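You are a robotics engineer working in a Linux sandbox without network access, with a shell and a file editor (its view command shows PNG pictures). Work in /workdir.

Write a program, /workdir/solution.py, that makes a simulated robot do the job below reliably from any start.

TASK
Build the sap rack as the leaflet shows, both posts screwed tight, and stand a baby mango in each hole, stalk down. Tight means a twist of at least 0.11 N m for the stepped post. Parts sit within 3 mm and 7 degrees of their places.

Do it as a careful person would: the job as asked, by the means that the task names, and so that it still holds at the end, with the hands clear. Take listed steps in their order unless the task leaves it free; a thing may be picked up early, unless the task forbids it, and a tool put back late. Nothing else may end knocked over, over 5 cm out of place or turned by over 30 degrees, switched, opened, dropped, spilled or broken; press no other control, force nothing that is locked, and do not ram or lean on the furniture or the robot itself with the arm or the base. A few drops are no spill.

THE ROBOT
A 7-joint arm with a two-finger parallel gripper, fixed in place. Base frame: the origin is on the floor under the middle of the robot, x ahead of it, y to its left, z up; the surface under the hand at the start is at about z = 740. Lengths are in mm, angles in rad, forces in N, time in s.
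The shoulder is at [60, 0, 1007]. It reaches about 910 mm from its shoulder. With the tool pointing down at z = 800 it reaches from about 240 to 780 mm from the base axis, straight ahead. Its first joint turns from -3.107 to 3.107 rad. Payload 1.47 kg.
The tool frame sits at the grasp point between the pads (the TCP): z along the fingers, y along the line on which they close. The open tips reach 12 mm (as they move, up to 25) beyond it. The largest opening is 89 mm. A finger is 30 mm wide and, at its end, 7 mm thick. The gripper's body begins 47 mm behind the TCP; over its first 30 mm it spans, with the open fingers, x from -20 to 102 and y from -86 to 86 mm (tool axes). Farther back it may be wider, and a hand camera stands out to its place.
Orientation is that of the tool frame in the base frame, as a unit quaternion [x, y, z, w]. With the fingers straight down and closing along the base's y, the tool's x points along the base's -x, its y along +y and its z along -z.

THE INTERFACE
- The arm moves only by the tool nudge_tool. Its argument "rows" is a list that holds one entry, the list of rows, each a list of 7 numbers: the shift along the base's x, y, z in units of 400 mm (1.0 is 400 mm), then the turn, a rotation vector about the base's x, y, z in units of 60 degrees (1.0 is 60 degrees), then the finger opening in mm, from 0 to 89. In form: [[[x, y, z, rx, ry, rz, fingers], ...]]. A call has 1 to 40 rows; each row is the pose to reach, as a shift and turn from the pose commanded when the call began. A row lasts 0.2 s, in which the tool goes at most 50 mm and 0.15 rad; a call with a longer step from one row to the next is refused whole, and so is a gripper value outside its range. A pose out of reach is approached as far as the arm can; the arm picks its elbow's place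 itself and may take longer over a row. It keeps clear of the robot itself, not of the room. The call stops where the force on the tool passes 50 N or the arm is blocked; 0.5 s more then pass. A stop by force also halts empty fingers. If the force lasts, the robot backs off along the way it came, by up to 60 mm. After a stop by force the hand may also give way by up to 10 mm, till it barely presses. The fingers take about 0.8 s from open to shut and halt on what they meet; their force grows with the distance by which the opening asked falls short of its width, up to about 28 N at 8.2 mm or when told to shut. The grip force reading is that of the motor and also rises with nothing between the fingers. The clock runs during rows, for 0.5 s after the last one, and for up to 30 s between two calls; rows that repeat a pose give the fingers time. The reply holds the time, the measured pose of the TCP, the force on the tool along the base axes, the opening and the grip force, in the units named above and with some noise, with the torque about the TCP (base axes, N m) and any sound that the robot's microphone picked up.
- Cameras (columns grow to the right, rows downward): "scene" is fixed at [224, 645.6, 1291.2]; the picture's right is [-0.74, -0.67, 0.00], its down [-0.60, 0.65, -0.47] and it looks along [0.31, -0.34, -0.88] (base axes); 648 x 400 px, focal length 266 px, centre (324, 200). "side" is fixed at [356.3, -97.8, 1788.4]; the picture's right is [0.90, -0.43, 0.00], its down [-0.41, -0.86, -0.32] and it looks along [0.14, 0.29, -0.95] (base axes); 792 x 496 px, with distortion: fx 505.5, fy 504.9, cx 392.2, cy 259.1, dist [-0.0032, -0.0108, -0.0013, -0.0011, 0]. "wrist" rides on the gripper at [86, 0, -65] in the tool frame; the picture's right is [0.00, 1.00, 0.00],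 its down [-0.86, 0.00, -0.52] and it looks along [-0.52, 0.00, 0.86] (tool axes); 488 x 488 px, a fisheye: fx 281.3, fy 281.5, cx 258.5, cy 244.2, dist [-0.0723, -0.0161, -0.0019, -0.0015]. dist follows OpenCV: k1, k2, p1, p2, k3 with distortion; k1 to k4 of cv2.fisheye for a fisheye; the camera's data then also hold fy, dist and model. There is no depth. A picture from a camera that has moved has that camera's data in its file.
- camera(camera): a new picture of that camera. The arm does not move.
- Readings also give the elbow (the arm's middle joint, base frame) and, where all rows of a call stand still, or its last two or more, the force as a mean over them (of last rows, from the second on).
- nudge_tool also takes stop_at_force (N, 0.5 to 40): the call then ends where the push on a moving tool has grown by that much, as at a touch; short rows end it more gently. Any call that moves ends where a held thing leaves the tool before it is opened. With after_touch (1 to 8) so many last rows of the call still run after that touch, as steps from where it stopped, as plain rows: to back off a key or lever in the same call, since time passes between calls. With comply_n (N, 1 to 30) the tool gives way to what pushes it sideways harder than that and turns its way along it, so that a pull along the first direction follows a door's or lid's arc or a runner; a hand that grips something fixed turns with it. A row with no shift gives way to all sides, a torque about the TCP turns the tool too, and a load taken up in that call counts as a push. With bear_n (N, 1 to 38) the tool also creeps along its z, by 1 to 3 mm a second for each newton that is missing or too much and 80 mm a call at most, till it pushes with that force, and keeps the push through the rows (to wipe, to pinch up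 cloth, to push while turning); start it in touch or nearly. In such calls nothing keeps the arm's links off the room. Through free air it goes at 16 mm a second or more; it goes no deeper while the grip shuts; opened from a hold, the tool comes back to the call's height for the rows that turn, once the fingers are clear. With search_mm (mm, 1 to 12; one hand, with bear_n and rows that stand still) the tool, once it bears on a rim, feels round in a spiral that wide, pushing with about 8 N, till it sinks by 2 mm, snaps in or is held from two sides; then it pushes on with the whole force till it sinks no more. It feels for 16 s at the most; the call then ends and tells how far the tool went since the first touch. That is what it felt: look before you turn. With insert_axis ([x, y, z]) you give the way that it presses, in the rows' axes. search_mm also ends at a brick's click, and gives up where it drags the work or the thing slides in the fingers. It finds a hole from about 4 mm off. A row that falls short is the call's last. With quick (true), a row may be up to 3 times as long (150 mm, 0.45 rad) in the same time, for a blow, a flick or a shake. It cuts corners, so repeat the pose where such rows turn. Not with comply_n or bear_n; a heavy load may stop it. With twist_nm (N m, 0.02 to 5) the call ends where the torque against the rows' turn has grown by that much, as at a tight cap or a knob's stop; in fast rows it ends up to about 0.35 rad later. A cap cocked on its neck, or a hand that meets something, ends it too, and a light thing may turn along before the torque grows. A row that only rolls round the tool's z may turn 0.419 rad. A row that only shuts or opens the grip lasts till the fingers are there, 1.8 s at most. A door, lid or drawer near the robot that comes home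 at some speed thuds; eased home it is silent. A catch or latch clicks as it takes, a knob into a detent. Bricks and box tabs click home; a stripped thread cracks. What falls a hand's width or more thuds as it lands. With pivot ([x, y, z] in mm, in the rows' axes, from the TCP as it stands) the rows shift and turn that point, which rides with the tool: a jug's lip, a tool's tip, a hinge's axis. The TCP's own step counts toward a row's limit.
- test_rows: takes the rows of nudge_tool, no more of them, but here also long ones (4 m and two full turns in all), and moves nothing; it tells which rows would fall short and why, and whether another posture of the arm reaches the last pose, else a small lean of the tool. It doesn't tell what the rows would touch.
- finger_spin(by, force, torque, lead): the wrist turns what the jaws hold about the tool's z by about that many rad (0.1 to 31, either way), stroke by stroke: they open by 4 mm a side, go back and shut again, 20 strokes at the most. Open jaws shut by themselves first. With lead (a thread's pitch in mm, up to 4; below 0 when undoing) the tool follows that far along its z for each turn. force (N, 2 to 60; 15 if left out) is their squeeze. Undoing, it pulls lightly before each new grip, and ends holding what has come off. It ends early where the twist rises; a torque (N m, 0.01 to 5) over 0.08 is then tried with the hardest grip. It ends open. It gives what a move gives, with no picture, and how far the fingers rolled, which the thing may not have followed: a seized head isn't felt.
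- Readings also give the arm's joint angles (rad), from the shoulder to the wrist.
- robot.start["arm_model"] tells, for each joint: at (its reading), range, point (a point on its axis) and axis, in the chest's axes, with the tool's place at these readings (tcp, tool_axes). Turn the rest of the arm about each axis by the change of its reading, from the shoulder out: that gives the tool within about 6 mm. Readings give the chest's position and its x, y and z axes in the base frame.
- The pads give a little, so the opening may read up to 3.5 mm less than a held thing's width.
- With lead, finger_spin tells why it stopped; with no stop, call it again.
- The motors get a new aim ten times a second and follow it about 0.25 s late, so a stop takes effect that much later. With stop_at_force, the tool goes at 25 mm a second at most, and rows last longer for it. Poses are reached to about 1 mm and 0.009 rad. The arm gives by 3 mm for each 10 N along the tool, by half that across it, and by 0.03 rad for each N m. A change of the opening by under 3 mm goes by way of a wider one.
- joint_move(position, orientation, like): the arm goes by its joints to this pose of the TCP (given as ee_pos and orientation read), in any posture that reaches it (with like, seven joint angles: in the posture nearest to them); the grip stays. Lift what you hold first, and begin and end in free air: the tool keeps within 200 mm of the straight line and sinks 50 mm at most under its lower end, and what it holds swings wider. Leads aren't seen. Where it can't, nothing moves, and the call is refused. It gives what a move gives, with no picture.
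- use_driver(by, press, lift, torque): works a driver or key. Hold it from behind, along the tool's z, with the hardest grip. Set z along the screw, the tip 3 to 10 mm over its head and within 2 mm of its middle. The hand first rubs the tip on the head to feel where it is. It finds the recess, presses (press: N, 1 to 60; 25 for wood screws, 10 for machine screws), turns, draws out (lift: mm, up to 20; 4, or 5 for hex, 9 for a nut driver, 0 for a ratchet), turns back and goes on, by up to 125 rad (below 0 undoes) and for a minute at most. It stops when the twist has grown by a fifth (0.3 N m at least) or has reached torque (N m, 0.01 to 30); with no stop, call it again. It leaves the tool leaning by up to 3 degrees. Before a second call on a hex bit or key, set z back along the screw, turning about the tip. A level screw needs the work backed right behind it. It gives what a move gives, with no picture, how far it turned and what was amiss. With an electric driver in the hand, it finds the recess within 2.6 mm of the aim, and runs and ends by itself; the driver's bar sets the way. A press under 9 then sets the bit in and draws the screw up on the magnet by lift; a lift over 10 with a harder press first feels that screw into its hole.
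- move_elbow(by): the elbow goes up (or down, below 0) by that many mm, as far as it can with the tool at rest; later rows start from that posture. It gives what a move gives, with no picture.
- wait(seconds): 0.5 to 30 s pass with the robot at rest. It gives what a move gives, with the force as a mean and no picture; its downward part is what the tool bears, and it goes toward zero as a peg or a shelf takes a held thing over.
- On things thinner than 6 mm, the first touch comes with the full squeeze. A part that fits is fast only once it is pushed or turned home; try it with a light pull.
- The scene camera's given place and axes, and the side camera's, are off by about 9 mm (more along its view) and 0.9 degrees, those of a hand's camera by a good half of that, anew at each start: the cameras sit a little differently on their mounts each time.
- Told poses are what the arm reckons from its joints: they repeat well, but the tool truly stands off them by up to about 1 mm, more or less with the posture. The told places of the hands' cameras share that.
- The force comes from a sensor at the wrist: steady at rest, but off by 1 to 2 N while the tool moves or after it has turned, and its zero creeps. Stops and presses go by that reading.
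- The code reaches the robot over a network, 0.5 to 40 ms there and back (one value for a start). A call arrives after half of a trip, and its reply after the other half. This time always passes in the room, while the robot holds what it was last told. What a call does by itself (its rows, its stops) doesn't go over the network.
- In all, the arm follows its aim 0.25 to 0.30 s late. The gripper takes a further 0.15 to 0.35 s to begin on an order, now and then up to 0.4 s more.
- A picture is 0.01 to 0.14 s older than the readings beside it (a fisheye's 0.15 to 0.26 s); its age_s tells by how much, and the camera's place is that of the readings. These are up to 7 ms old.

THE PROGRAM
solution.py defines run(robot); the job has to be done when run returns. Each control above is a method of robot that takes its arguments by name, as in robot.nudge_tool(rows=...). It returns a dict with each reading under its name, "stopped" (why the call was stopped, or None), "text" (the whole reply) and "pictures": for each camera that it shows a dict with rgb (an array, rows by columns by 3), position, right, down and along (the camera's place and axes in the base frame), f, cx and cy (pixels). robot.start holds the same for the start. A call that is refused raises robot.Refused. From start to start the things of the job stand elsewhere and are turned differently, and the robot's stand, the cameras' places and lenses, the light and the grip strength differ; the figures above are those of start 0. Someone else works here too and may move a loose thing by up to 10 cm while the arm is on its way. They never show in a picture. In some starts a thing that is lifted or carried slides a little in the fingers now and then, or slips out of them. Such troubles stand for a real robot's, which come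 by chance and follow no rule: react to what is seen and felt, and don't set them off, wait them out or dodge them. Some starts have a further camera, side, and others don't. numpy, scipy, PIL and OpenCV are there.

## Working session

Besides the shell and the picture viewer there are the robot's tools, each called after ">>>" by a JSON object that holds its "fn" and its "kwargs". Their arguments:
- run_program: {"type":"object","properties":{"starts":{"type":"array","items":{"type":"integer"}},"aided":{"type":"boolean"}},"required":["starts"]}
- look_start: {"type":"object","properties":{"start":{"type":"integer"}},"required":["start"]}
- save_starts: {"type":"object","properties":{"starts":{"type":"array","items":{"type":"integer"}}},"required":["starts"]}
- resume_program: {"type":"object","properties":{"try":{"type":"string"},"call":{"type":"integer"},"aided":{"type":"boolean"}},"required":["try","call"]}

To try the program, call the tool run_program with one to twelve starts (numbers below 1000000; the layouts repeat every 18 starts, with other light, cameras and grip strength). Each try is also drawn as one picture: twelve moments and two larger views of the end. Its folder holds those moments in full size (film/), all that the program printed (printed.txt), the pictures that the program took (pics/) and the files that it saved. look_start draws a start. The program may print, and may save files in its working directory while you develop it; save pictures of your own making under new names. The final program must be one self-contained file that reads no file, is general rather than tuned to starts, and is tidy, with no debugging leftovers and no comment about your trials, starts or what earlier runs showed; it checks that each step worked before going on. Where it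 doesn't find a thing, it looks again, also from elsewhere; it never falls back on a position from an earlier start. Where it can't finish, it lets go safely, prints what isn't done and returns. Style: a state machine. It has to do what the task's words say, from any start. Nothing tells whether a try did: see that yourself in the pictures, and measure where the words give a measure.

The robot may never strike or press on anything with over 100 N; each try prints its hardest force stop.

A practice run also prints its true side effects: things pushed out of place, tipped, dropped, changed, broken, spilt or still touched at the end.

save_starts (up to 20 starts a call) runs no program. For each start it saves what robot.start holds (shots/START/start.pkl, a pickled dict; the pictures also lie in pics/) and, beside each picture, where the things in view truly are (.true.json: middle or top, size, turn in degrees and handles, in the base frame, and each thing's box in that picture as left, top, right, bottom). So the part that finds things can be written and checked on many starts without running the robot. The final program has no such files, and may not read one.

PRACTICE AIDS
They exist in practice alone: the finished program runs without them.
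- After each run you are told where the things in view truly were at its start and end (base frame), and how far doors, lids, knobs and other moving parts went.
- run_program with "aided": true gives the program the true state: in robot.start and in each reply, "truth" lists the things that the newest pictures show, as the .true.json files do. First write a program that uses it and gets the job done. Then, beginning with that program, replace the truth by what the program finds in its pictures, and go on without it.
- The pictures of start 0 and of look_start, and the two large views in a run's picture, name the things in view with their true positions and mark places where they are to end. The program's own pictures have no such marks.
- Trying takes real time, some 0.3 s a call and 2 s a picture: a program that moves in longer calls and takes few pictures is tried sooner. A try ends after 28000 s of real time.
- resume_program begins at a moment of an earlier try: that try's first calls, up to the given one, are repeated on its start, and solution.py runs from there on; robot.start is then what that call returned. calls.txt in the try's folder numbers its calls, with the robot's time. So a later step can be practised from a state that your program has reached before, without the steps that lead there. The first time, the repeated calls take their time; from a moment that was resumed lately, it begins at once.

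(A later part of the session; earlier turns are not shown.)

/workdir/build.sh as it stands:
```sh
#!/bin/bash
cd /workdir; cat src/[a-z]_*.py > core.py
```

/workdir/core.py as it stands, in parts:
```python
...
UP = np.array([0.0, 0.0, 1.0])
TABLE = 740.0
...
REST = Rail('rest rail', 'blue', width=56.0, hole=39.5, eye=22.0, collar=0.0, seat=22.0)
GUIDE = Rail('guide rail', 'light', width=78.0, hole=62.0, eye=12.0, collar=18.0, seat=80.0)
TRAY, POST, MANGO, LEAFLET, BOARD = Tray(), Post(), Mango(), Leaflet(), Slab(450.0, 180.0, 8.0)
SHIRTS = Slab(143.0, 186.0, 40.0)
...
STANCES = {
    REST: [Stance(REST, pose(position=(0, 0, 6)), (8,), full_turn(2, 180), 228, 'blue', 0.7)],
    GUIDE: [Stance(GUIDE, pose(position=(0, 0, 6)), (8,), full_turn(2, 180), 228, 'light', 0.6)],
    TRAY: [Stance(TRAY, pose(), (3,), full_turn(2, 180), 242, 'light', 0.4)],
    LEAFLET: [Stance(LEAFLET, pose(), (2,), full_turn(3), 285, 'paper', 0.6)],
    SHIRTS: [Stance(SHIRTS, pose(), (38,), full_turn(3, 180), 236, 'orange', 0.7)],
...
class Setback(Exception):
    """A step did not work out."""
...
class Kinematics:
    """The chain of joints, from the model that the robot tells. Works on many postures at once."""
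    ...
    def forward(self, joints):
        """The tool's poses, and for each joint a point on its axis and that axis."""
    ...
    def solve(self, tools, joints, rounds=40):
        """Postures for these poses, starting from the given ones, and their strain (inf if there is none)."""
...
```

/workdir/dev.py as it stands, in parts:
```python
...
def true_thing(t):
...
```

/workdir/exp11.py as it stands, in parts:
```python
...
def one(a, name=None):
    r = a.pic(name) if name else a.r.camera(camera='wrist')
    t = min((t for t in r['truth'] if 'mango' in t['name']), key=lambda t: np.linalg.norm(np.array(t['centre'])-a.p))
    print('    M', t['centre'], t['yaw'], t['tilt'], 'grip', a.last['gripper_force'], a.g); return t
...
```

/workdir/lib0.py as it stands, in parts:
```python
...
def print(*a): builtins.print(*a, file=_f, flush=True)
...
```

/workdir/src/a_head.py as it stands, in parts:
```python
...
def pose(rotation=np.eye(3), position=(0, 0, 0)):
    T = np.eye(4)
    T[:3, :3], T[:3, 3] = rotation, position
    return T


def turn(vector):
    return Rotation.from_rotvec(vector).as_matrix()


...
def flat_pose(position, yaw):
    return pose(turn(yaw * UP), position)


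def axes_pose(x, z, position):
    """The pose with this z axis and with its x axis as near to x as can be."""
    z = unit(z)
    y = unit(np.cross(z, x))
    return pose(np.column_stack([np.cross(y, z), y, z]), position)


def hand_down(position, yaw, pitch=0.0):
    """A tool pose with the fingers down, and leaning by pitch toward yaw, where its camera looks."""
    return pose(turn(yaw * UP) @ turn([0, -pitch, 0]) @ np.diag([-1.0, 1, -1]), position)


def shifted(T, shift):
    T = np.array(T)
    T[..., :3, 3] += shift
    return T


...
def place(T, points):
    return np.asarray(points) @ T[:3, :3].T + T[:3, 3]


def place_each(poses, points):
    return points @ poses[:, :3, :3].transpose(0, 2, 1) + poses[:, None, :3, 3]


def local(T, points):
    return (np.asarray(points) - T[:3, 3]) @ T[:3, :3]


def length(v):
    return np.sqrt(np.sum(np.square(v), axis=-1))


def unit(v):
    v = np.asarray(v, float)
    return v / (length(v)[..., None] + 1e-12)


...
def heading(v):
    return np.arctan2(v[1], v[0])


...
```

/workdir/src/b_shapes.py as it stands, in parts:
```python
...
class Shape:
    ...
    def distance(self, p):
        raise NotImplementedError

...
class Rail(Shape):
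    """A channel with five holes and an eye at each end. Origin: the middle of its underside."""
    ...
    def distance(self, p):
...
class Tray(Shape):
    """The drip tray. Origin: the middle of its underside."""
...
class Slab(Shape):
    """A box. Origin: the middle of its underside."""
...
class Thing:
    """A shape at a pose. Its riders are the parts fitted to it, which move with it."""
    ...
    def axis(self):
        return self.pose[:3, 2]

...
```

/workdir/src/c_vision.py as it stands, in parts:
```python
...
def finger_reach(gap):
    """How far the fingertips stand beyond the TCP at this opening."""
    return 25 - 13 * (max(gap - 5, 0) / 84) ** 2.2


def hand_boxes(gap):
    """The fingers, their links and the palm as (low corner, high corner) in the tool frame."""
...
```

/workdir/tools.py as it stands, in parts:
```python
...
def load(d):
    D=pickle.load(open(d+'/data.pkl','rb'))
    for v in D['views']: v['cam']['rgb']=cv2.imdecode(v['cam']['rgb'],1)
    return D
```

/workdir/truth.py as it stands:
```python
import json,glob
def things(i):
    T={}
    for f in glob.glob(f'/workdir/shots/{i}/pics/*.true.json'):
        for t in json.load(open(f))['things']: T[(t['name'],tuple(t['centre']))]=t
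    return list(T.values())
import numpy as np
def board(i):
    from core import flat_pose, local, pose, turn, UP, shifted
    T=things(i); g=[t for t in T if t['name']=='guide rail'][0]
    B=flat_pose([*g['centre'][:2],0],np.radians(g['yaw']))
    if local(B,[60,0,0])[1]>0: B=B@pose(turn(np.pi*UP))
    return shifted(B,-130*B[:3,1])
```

```bash
cd /workdir; cat > src/f_plan.py <<'EOF'


# ---------------------------------------------------------------- planning moves

WRIST_BOXES = [((-37, -52, -160), (37, 52, -100)), ((-58, -17, -125), (-35, 17, -85)), ((72, -16, -98), (106, 16, -62)),
               ((35, -12, -130), (80, 12, -90)), ((-42, -42, -290), (42, 42, -160))]


@lru_cache
def hand_balls(gap):
    """The hand, its camera and the wrist as rows of x, y, z and radius in the tool frame."""
    balls = []
    for low, high in np.array(hand_boxes(gap) + WRIST_BOXES, float):
        radius = (high - low).min() / 2
        ticks = [np.linspace(a + radius, b - radius, int((b - a) / (2 * radius) + 0.99)) for a, b in zip(low, high)]
        balls += [(*p, radius) for p in itertools.product(*ticks)] + [(*p, 0) for p in itertools.product(*zip(low, high))]
    return np.array(balls)


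class World:
    """What is known to stand on the table. A thing in the hand is not among them."""

    def __init__(self):
        self.things = []

    def of(self, shape):
        return [thing for thing in self.things if thing.shape is shape]

    def room(self, centres, radii, skip=(), floor_credit=0.0):
        """For each row of balls, its least distance to anything, up to 40 mm."""
        room = np.minimum(centres[..., 2] - radii - TABLE + floor_credit, 40)
        radii, centres = np.broadcast_to(radii, room.shape), centres.astype(np.float32)
        for thing in self.things:
            if thing not in skip:
                skin = place(thing.pose, thing.shape.skin)
                near = centres[..., 2] - radii < skin[:, 2].max() + 40
                near[near] = length(centres[near] - thing.middle) - radii[near] < thing.shape.size + 40
                credit = floor_credit * (thing.shape is BOARD)
                room[near] = np.minimum(room[near], thing.distance(centres[near]) - radii[near] + credit)
        return room.min(-1)


@dataclass
class Visit:
    """A pose for the hand, the straight way out of it, and the posture at that way's end."""
    index: int
    tool: np.ndarray
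    way: np.ndarray
    joints: np.ndarray
    cost: float

    @property
    def hover(self):
        return shifted(self.tool, self.way)


class Planner:
    LEAST_ROOM, AMPLE_ROOM, TRAVEL_ROOM = 3.5, 12.0, 25.0

    def __init__(self, kinematics, world):
        self.kinematics, self.world = kinematics, world
        self.chance, self.whim = np.random.default_rng(0), 0.0

    def hand_room(self, tools, balls, skip=(), floor_credit=0.0):
        return self.world.room(place_each(tools, balls[:, :3]), balls[:, 3], skip, floor_credit)

    def arm_room(self, joints, balls):
        """The room that the forearm has among the things, and the hand beside the upper arm."""
        tools, points, _ = self.kinematics.forward(joints)
        shares = np.linspace(0, 1, 6)[:, None]
        upper, fore = (points[:, None, a] + shares * (points[:, None, b] - points[:, None, a]) for a, b in ((1, 3), (3, 5)))
        front = balls[balls[:, 2] > -150][::3]
        beside = length(place_each(tools, front[:, :3])[:, :, None] - upper[:, None]).min(2) - front[:, 3] - 60
        return np.minimum(self.world.room(fore[:, 1:], 58.0), beside.min(1))

    def cramp(self, room):
        return np.where(room < self.LEAST_ROOM, np.inf, (np.maximum(self.AMPLE_ROOM - room, 0) / 5) ** 2)

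    def visits(self, tools, ways, costs, gap, near, skip=(), most=150):
        """Those of the poses that the hand can go straight into and out of, cheapest first."""
        ways, balls = np.broadcast_to(ways, (len(tools), 3)), hand_balls(round(gap))
        costs = costs + self.whim * self.chance.random(len(tools))
        room = np.where(np.isfinite(costs) & (length(tools[:, :3, 3] - self.kinematics.shoulder) < 915), np.inf, 0)
        for share in (0, 0.08, 0.2, 0.4, 0.7, 1) if ways.any() else (0,):
            free = room >= self.LEAST_ROOM
            room[free] = np.minimum(room[free], self.hand_room(shifted(tools[free], share * ways[free]), balls, skip, 1.0))
        costs = costs + self.cramp(room)
        found = []
        for chosen in np.array_split(np.argsort(costs)[:np.isfinite(costs).sum()], range(most, 6 * most, most))[:-1]:
            if len(found) >= most // 10 or not len(chosen):
                break
            inner, strain = self.kinematics.postures(tools[chosen], near)
            outer, outer_strain = self.kinematics.solve(shifted(tools[chosen], ways[chosen]), inner, 14)
            total = costs[chosen] + np.maximum(strain, outer_strain) + self.cramp(self.arm_room(inner, balls) - 10)
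            total += np.maximum(np.abs(outer - inner).max(1) - 0.5, 0) * 10
            found += [Visit(k, tools[k], ways[k], q, cost) for k, q, cost in zip(chosen, outer, total) if np.isfinite(cost)]
        return sorted(found, key=lambda visit: visit.cost)

    def viewpoint(self, target, size, camera, near, taken):
        """Where to look at a place from: near, unhindered, and unlike the ways in `taken`."""
        ray = np.array([-np.sin(0.37), 0, np.cos(0.37)])
        choices = list(itertools.product(full_turn(30), (-1.05, -0.7, -0.35, 0, 0.3), (1, 1.35, 1.8)))
        tools = np.array([hand_down(target, yaw, pitch) @ pose(position=-camera[:3, 3] - ray * far * max(200, 1.25 * size))
                          for yaw, pitch, far in choices])
        sights = place_each(tools, camera[None, :3, 3]) - target
        hidden = self.world.room(target + sights * np.linspace(0.55, 1, 12)[:, None], 0.0) < 20
        costs = np.array([4 * (far - 1) for _, _, far in choices]) + 10 * hidden
        costs[self.hand_room(tools, hand_balls(89)) < 30] = np.inf
        for sight in taken:
            costs += 12 * np.maximum(0.65 - np.arccos(np.clip(unit(sights[:, 0]) @ unit(sight), -1, 1)), 0)
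        visits = self.visits(tools, np.zeros(3), costs, 89, near, most=90)
        if not visits:
            raise Setback('a place cannot be looked at')
        return min(visits, key=lambda visit: visit.cost + 0.4 * length(visit.joints - near))

    def raised(self, joints):
        """This posture, and postures like it with the hand ever higher and a little nearer."""
        tool = self.kinematics.forward(joints[None])[0][0]
        inward = (self.kinematics.shoulder - tool[:3, 3]) * [1, 1, 0]
        lift = UP + unit(inward) * np.clip((length(inward) - 480) / 250, -0.5, 1)
        tools = np.array([shifted(tool, lift * height) for height in (60, 140, 260)])
        postures, strain = self.kinematics.solve(tools, np.tile(joints, (3, 1)), 20)
        return [[joints]] + [[joints, q] for q in postures[np.isfinite(strain)]]

    def route(self, start, goal, balls):
        """Postures to swing through from one posture to another, as low as is safe."""
        pairs = itertools.product(enumerate(self.raised(start)), enumerate(self.raised(goal)))
        best = (-np.inf, None)
        for (_, first), (_, last) in sorted(pairs, key=lambda pair: pair[0][0] + pair[1][0]):
            corners = first + last[::-1]
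            path = np.vstack([np.linspace(a, b, int(np.abs(b - a).max() / 0.04) + 3) for a, b in zip(corners, corners[1:])])
            tools = self.kinematics.forward(path)[0]
            room = np.minimum(self.hand_room(tools, balls), self.arm_room(path, balls))
            from_ends = [room[k] + 0.25 * length(tools[:, :3, 3] - tools[k, :3, 3]) for k in (0, -1)]
            spare = np.min(room - np.minimum(self.TRAVEL_ROOM, np.minimum(*from_ends)))
            best = max(best, (spare, corners), key=lambda pair: pair[0])
            if spare > -3:
                break
        if best[0] < -15:
            raise Setback('there is no clear way for the arm')
        return [q for a, b in zip(best[1], best[1][1:]) for q in self.legs(a, b)]

    def legs(self, start, goal):
        """Halves a swing till the tool keeps near a straight line in each part."""
        at = self.kinematics.forward(np.linspace(start, goal, 9))[0][:, :3, 3]
        if length(at - np.linspace(at[0], at[-1], 9)).max() < 90 and at[:, 2].min() > min(at[0, 2], at[-1, 2]) - 25:
            return [goal]
        return self.legs(start, (start + goal) / 2) + self.legs((start + goal) / 2, goal)
EOF
cat > src/g_parts.py <<'EOF'


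# ---------------------------------------------------------------- how each kind of part is held and where it goes

HALF_TURN = pose(turn(np.pi * UP))
SEATS = ([(POST, (side * Rail.EYE_AT, 0, Tray.FLOOR)) for side in (-1, 1)]
         + [(rail, (0, 0, Tray.FLOOR + rail.seat)) for rail in (REST, GUIDE)]
         + [(MANGO, (k * Rail.PITCH, 0, 73.0)) for k in range(-2, 3)])


@dataclass
class Goal:
    """A pose at which to let a thing go: in a seat of the rack, or on the way to one."""
    pose: np.ndarray
    cost: float
    seat: np.ndarray = None


def slanted_hold(thing, slant, roll, along, inset, depth, width, rise=0.0):
    """A hold on a long thing, the fingers at `slant` to its axis and rolled from above about it.

    The point at `along` on the axis lies `inset` from the pads' middle and `depth` behind their tips.
    """
    up = thing.pose[2, :3] if thing.axis[2] < 0.8 else np.array([0, 1.0, 0])
    frame = axes_pose(np.cross(up, UP), UP, along * UP) @ pose(turn(roll * UP)) @ pose(position=(0, rise, 0))
    c, s = np.cos(slant), np.sin(slant)
    return frame @ axes_pose([0, c, -s], [0, -s, -c], (0, 0, 0)) @ pose(position=(-inset, 0, depth - finger_reach(width)))


class Handling:
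    """How a kind of part is held. A hold is the tool's pose in the part's frame."""
    DETOUR = 10.0

    def __init__(self, shape, width, opening, release, lift, force=None):
        self.shape, self.width, self.opening, self.release, self.lift, self.force = shape, width, opening, release, lift, force

    def holds(self, thing):
        """Pairs of a hold and its cost; each also serves with the camera on the other side."""
        raise NotImplementedError

    def seatings(self, hold, seat):
        """The goals in a seat for a part in this hold."""
        raise NotImplementedError

    def resting_places(self, hold, thing, site):
        """Goals from which a part is easier to take up again."""
        return []


class PostHandling(Handling):
    def holds(self, thing):
        if thing.axis[2] < 0.8:
            return [(slanted_hold(thing, slant, roll, along, 0, (corner - 15 * abs(np.cos(slant))) / np.sin(slant), self.width),
                     3 * abs(roll) + (10 - corner) / 3)
                    for slant in degrees(40, 50, 60, 70, 90, 115, 135) for roll in degrees(-20, 0, 20)
                    for along in (48, 62) for corner in (6.5, 8.5)]
        above = [(slanted_hold(thing, 0, roll, 70, 0, finger_reach(self.width), self.width), 0) for roll in full_turn(15, 180)]
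        return above + [(slanted_hold(thing, slant, roll, along, 0, 9, self.width), 1)
                        for slant in degrees(25, 45, 60, 72) for roll in full_turn(15) for along in (55, 68)]

    def seatings(self, hold, seat):
        return [Goal(seat @ flat_pose((0, 0, 0), yaw), 0, seat) for yaw in full_turn(30) if hold[2, 2] < -0.98]

    def resting_places(self, hold, thing, site):
        floors = [site.rack.pose @ pose(position=(x, 0, Tray.FLOOR)) for x in (-90, 0, 90)]
        goals = [Goal(floor @ flat_pose((0, 0, 0), yaw), self.DETOUR) for floor in floors for yaw in full_turn(20)]
        if thing.axis[2] < 0.8:
            goals += [Goal(floors[1] @ flat_pose((0, 0, 0), yaw) @ laid_level(thing), 2 * self.DETOUR) for yaw in (0, np.pi)]
        return goals


class RailHandling(Handling):
    def holds(self, thing):
        return [(hand_down((x, 0, z), 0), abs(x) / 15 + (z - 17) / 3) for x in (0, -38, 38, -90, 90) for z in (17, 21, 25)]

    def seatings(self, hold, seat):
        return [Goal(way, 0, seat) for way in (seat, seat @ HALF_TURN)]


class MangoHandling(Handling):
    SEAT_POINT, LEAN, FINGER_ROOM = np.array([3.0, 0, -43.0]), 0.025, 4.6

    def holds(self, thing):
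        return [(slanted_hold(thing, slant, roll, -3 if slant < 1.6 else -8, 7 if slant < 1.6 else -7, 8.5, self.width, rise),
                 4 * abs(roll) + rise / 3 + abs(slant - 1.0))
                for slant in degrees(35, 42, 50, 58, 66, 74, 84, 105, 125, 140) for roll in degrees(-30, -15, 0, 15, 30)
                for rise in (0, 3, 6)]

    def seatings(self, hold, seat):
        if hold[2, 2] > 0:
            return []
        upright = pose(turn([0, self.LEAN, 0]), self.SEAT_POINT[2] * UP) @ pose(position=-self.SEAT_POINT)
        balls = hand_balls(round(self.width))
        lowest = np.min(place(upright @ hold, balls[:, :3])[:, 2] - balls[:, 3], where=length(balls[:, :3]) < 45, initial=99)
        plate = Tray.FLOOR + GUIDE.seat + Rail.PLATE - SEATS[-1][1][2]
        fall = max(plate + self.FINGER_ROOM - lowest, 0)
        return [Goal(seat @ flat_pose((fall + more) * UP, yaw) @ upright, (fall + more) / 8, seat)
                for yaw in full_turn(15) for more in (0, 7) if fall + more < 45]

    def resting_places(self, hold, thing, site):
        goals = []
        for x, y, yaw in itertools.product((-360, 360), (-100, 0, 100), full_turn(30)):
            rest = site.board.pose @ flat_pose((x, y, BOARD.height), yaw) @ laid_level(thing)
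            outward = (rest[:3, 3] - site.shoulder) * [1, 1, 0]
            goals.append(Goal(rest, self.DETOUR + max(length(outward) - 480, 0) / 50 + 2 * (1 + rest[:3, 2] @ unit(outward))))
        return goals


def laid_level(thing):
    """A lying thing's pose on a level surface, with the same side up as it has now."""
    rest = STANCES[thing.shape][-1].rest
    roll = heading(rest[2, :2]) - heading(thing.pose[2, :2])
    return rest @ pose(turn(roll * UP))


HANDLING = {POST: PostHandling(POST, width=20, opening=46, release=40, lift=70),
            REST: RailHandling(REST, width=56, opening=76, release=72, lift=105),
            GUIDE: RailHandling(GUIDE, width=78, opening=89, release=89, lift=70),
            MANGO: MangoHandling(MANGO, width=52, opening=74, release=58, lift=85, force=10.0)}


class Site:
    """The rack on its board, and the transfers that build it up."""

    def __init__(self, planner, rack):
        self.planner, self.world, self.rack = planner, planner.world, rack
        self.shoulder = planner.kinematics.shoulder
        self.board = Thing(BOARD, flat_pose([*rack.at[:2], TABLE], heading(rack.pose[:3, 0])))

    def open_seats(self):
        """The shapes still missing, in the leaflet's order, with their seats."""
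        seats = [(shape, self.rack.pose @ pose(position=at)) for shape, at in SEATS]
        return [(shape, seat) for shape, seat in seats
                if not any(rider.shape is shape and length(rider.at - seat[:3, 3]) < 30 for rider in self.rack.riders)]

    def picks(self, thing, near):
        """The visits at which a thing can be taken up, each with its hold."""
        handling = HANDLING[thing.shape]
        pairs = [(hold @ way, cost) for hold, cost in handling.holds(thing) for way in (pose(), HALF_TURN)]
        holds, costs = (np.array(column) for column in zip(*pairs))
        tools = thing.pose @ holds
        ways = unit(UP - tools[:, :3, 1] * tools[:, 2:3, 1]) * handling.lift
        shut_room = self.planner.hand_room(tools, hand_balls(round(handling.width)), [thing], 1.0)
        costs[shut_room < Planner.LEAST_ROOM] = np.inf
        return [(visit, holds[visit.index]) for visit in self.planner.visits(tools, ways, costs, handling.opening, near)]

    def placing(self, thing, hold, near, seated):
        """The best visit and goal for a thing in this hold: in a seat, or else at a resting place."""
        handling = HANDLING[thing.shape]
        if seated:
            goals = [goal for shape, seat in self.open_seats() if shape is thing.shape for goal in handling.seatings(hold, seat)]
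        else:
            goals = handling.resting_places(hold, thing, self)
        if not goals:
            return None
        poses, costs = np.array([goal.pose for goal in goals]), np.array([goal.cost for goal in goals], float)
        if not seated:
            below = self.rack if thing.shape is POST else self.board
            costs += self.planner.cramp(self.world.room(place_each(poses, thing.shape.skin), 12.0, [thing, below], 40))
        way = {POST: 45, REST: 100, GUIDE: 42, MANGO: 90}[thing.shape] * UP
        visits = self.planner.visits(poses @ hold, way, costs, handling.release, near, [thing], most=40)
        return (visits[0], goals[visits[0].index]) if visits else None

    def transfer(self, thing, near):
        """The cheapest way to bring a thing to its seat, or nearer to that: (cost, visit, hold)."""
        picks, best = self.picks(thing, near), (np.inf, None, None)
        for seated, floor in ((True, 0), (False, Handling.DETOUR)):
            tried = 0
            for pick, hold in picks:
                if pick.cost + floor + 3 > best[0] or tried >= 12:
                    break
                if seated and not HANDLING[thing.shape].seatings(hold, pose()):
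                    continue
                tried += 1
                placing = self.placing(thing, hold, pick.joints, seated)
                if placing and pick.cost + placing[0].cost < best[0]:
                    best = (pick.cost + placing[0].cost, pick, hold)
        return best
EOF
./build.sh; cat > t13.py <<'EOF'
from dev import *
from truth import things, board
import sys
LEAF={3:(-41,319,4),5:(50,311,5)}
for s in (22,24,28,30,32,35):
    t=[t for t in load(f'runs/010_start{s}')['truth'] if 'leaf' in t['name']][0]; B=board(s-18); l=local(B,t['centre'])
    LEAF[s-18]=(l[0],l[1],t['yaw']-np.degrees(heading(B[:3,0])))
def setup(i):
    st=pickle.load(open(f'shots/{i}/start.pkl','rb')); W=World(); P=Planner(Kinematics(st),W); B=board(i)
    T=[true_thing(t) for t in things(i) if t['name'] in('baby mango','stepped post','rest rail','guide rail')]
    for t in T:
        if t.shape is POST and t.axis[2]<.5:
            d=turn(UP*LY)@t.axis*[1,1,0]; t.pose=flat_pose([*(t.at+51*t.axis)[:2],740],heading(d))@STANCES[POST][1].rest
    rack=Thing(TRAY,shifted(B,748*UP)); S=Site(P,rack)
    u,v,y=LEAF.get(i,(0,315,0) if i!=13 else (50,320,0))
    W.things=T+[rack,S.board,Thing(LEAFLET,B@flat_pose([u,v,740],np.radians(y))@pose(position=(0,-96.5,0))),Thing(SHIRTS,B@pose(position=(-620,230,740))),
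        Thing(Slab(65,65,330),pose(position=(60,0,740))),Thing(Slab(900,150,400),B@pose(position=(0,590,740)))]
    return S,B
if __name__=='__main__':
  LY=float(sys.argv[2]) if len(sys.argv)>2 else 0
  for i in eval(sys.argv[1]):
    S,B=setup(i); q=np.array([0.3,0,0,1.9,0,1.1,0]); print('layout',i); n=0
    while S.open_seats() and n<14:
        n+=1; shape=S.open_seats()[0][0]; t0=time.time()
        loose=sorted([t for t in S.world.of(shape) if t not in S.rack.riders],key=lambda t:length(t.at-S.shoulder))
        for t in loose:
            c,pick,hold=S.transfer(t,q)
            if c<np.inf: break
        if c==np.inf: print('  FAIL',shape.name,[local(B,t.at).round() for t in loose],[len(S.picks(t,q)) for t in loose]); break
        opts=[o for o in (S.placing(t,hold,pick.joints,s) for s in (True,False)) if o]; v,g=min(opts,key=lambda o:o[0].cost)
        S.world.things.remove(t); balls=np.vstack([hand_balls(round(HANDLING[shape].width)),np.c_[local(hold,shape.skin),np.zeros(len(shape.skin))]])
        try: r=S.planner.route(pick.joints,v.joints,balls); top=S.planner.kinematics.forward(np.array(r))[0][:,2,3].max()
        except Setback: r=[]; top=0
        S.world.things.append(t)
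        print(f'  {shape.name[:5]} {local(B,t.at)[:2].round()} r{length((t.at-S.shoulder)[:2]):.0f} slant {np.degrees(np.arccos(-hold[2,2])):.0f} roll {np.degrees(np.arcsin(pick.tool[2,1])):.0f} cam{"+" if hold[2,0]<0 else "-"} cost {pick.cost:.1f}+{v.cost:.1f}', 'seat' if g.seat is not None else 'STAGE',local(B,g.pose[:3,3]).round(),'q',v.joints.round(1),f'legs {len(r)} top {top:.0f} {time.time()-t0:.1f}s')
        t.pose=g.pose; q=v.joints
        if g.seat is not None: t.pose=pose(g.pose[:3,:3],g.seat[:3,3]); S.rack.riders.append(t)
EOF
python3 t13.py "[0,3,6]"
```

```text
layout 0Traceback (most recent call last):
  File "/workdir/t13.py", line 27, in <module>
    c,pick,hold=S.transfer(t,q)
                ~~~~~~~~~~^^^^^
  File "/workdir/core.py", line 1123, in transfer
    picks, best = self.picks(thing, near), (np.inf, None, None)
                  ~~~~~~~~~~^^^^^^^^^^^^^
  File "/workdir/core.py", line 1101, in picks
    costs[shut_room < Planner.LEAST_ROOM] = np.inf
    ~~~~~^^^^^^^^^^^^^^^^^^^^^^^^^^^^^^^^
OverflowError: cannot convert float infinity to integer
```

```bash
cd /workdir; sed -i 's/holds, costs = (np.array(column) for column in zip(\*pairs))/holds, costs = (np.array(column, float) for column in zip(*pairs))/' src/g_parts.py; ./build.sh; wc -l src/*; python3 t13.py "[0,3,6]"
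```

```text
   99 src/a_head.py
  249 src/b_shapes.py
  197 src/c_vision.py
  142 src/d_find.py
  122 src/e_arm.py
  148 src/f_plan.py
  178 src/g_parts.py
 1135 total
layout 0
  stepp [282.  36.] r683 slant 0 roll 0 cam- cost 0.1+0.1 seat [208.  -0. 752.] q [ 0.2  0.6  0.   1.5 -0.   1.  -0.3] legs 1 top 867 0.8s
  stepp [-298.  229.] r768 slant 25 roll 0 cam- cost 1.1+10.1 STAGE [ 90.   0. 752.] q [ 0.5  0.2 -0.1  2.3  0.2  0.3 -0.3] legs 2 top 939 0.7s
  stepp [90.  0.] r558 slant 0 roll 0 cam- cost 0.1+0.1 seat [-208.   -0.  752.] q [ 0.9  0.3  0.   2.  -0.   0.9 -0.3] legs 1 top 867 0.7s
  rest  [   0. -115.] r420 slant 0 roll 0 cam- cost 0.3+0.1 seat [  0.   0. 774.] q [ 0.6  0.3 -0.   1.9  0.   0.9 -1.8] legs 2 top 951 0.2s
  guide [ -0. 130.] r658 slant 0 roll 0 cam- cost 1.8+0.1 seat [  0.   0. 832.] q [ 0.6  0.3 -0.   1.9  0.   0.9 -1.8] legs 2 top 951 0.2s
  baby  [-323. -113.] r454 slant 66 roll 0 cam+ cost 0.5+5.4 seat [ -2.  -0. 862.] q [ 0.4 -0.1  0.   2.5  2.   0.7  0.8] legs 2 top 1021 2.7s
  baby  [-387.   -3.] r581 slant 66 roll 0 cam+ cost 0.7+5.5 seat [ 74.  -0. 862.] q [0.2 0.  0.  2.3 1.8 0.8 0.9] legs 2 top 961 2.2s
  baby  [343. -93.] r626 slant 66 roll 0 cam+ cost 0.7+5.6 seat [150.   0. 862.] q [0.2 0.1 0.  2.3 2.  0.6 0.8] legs 2 top 1021 1.6s
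  baby  [-337.  117.] r671 slant 66 roll 0 cam+ cost 1.5+5.7 seat [-78.  -0. 862.] q [ 0.6 -0.1  0.   2.5  2.2  0.5  0.7] legs 2 top 961 1.4s
  baby  [337. 108.] r773 slant 125 roll 0 cam- cost 1.9+11.6 STAGE [-360. -100.  772.] q [ 1.8  0.7 -0.6  1.5  0.1  1.5  2.6] legs 3 top 1010 0.8s
  baby  [-360. -100.] r483 slant 58 roll -0 cam- cost 0.9+5.6 seat [-154.    1.  863.] q [ 1.3  0.2 -0.   2.3  1.5 -0.8 -0.7] legs 2 top 1022 1.3s
layout 3
  stepp [-309.    5.] r417 slant 0 roll 0 cam- cost 0.1+0.0 seat [-208.   -0.  752.] q [ 0.  -0.1 -0.   2.4 -0.   0.8 -0.3] legs 1 top 867 0.9s
  stepp [289.  69.] r685 slant 0 roll 0 cam- cost 0.2+0.1 seat [208.   0. 752.] q [-0.8  0.5 -0.   1.7  0.   1.  -0.3] legs 1 top 867 0.8s
  rest  [  -0. -115.] r354 slant 0 roll 0 cam- cost 0.6+0.1 seat [  0.   0. 774.] q [-0.5  0.   0.   2.2 -0.   0.9  1.1] legs 2 top 951 0.2s
  guide [  0. 130.] r570 slant 0 roll 0 cam- cost 1.8+0.1 seat [  0.   0. 832.] q [-0.5  0.  -0.   2.2  0.   0.9  1.1] legs 2 top 951 0.2s
  baby  [-323. -112.] r309 slant 66 roll 0 cam+ cost 0.7+5.5 seat [-74.   0. 862.] q [-0.1  0.8  0.   1.2 -0.4  2.3 -0.4] legs 6 top 1136 2.3s
  baby  [-387.   -3.] r435 slant 50 roll 0 cam+ cost 2.5+5.7 seat [150.   0. 863.] q [-0.8 -0.1  0.   2.4  1.4  0.4  1.4] legs 3 top 1003 1.9s
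  baby  [-338.  117.] r533 slant 66 roll -0 cam+ cost 0.7+5.5 seat [ 78.   0. 862.] q [-0.3  0.9 -0.1  0.9 -0.6  2.2 -0.7] legs 1 top 961 1.9s
  baby  [343. -93.] r632 slant 66 roll 0 cam+ cost 0.7+5.5 seat [-150.   -0.  862.] q [-0.1  0.9  0.   1.  -0.1  2.4 -0.1] legs 3 top 1021 1.4s
  baby  [292. 221.] r798 slant 140 roll 0 cam- cost 6.6+11.1 STAGE [-360.    0.  772.] q [ 1.   0.6 -0.5  1.6 -0.1  1.6  2.6] legs 4 top 933 0.6s
  baby  [-360.    0.] r427 slant 66 roll -0 cam- cost 0.8+5.8 seat [  2.   0. 862.] q [-0.   0.9 -0.3  1.1 -0.4  2.2  2.5] legs 3 top 1021 1.2s
layout 6
  stepp [ 285. -166.] r534 slant 0 roll 0 cam- cost 0.1+0.1 seat [208.  -0. 752.] q [ 0.3  0.6  0.   1.4 -0.   1.1  0.1] legs 1 top 867 0.9s
  stepp [-423. -113.] r577 slant 0 roll 0 cam- cost 0.1+0.0 seat [-208.   -0.  752.] q [ 1.1  0.5 -0.   1.7  0.   1.  -0. ] legs 2 top 927 1.0s
  rest  [   1. -115.] r458 slant 0 roll 0 cam- cost 0.3+0.1 seat [  0.   0. 774.] q [ 0.7  0.4 -0.   1.7  0.   1.   1.4] legs 2 top 951 0.3s
  guide [ -0. 130.] r701 slant 0 roll 0 cam- cost 2.0+0.1 seat [  0.   0. 832.] q [ 0.7  0.4  0.   1.7 -0.   1.   1.5] legs 2 top 951 0.3s
  baby  [-322. -113.] r522 slant 66 roll -0 cam- cost 0.5+5.4 seat [-78.  -0. 862.] q [ 0.8  0.2 -0.   2.6  0.  -0.8  0. ] legs 2 top 1101 3.6s
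  baby  [343. -93.] r628 slant 66 roll 0 cam+ cost 0.6+5.4 seat [ 74.  -0. 862.] q [0.4 0.1 0.  2.3 1.9 0.6 0.8] legs 2 top 1101 2.9s
  baby  [-387.   -4.] r649 slant 66 roll 0 cam+ cost 0.7+5.6 seat [150.   0. 862.] q [0.3 0.1 0.  2.2 2.2 0.5 0.8] legs 2 top 1101 3.1s
  FAIL baby mango [array([-365.,  212.,  764.]), array([314., 212., 765.])] [0, 0]
```

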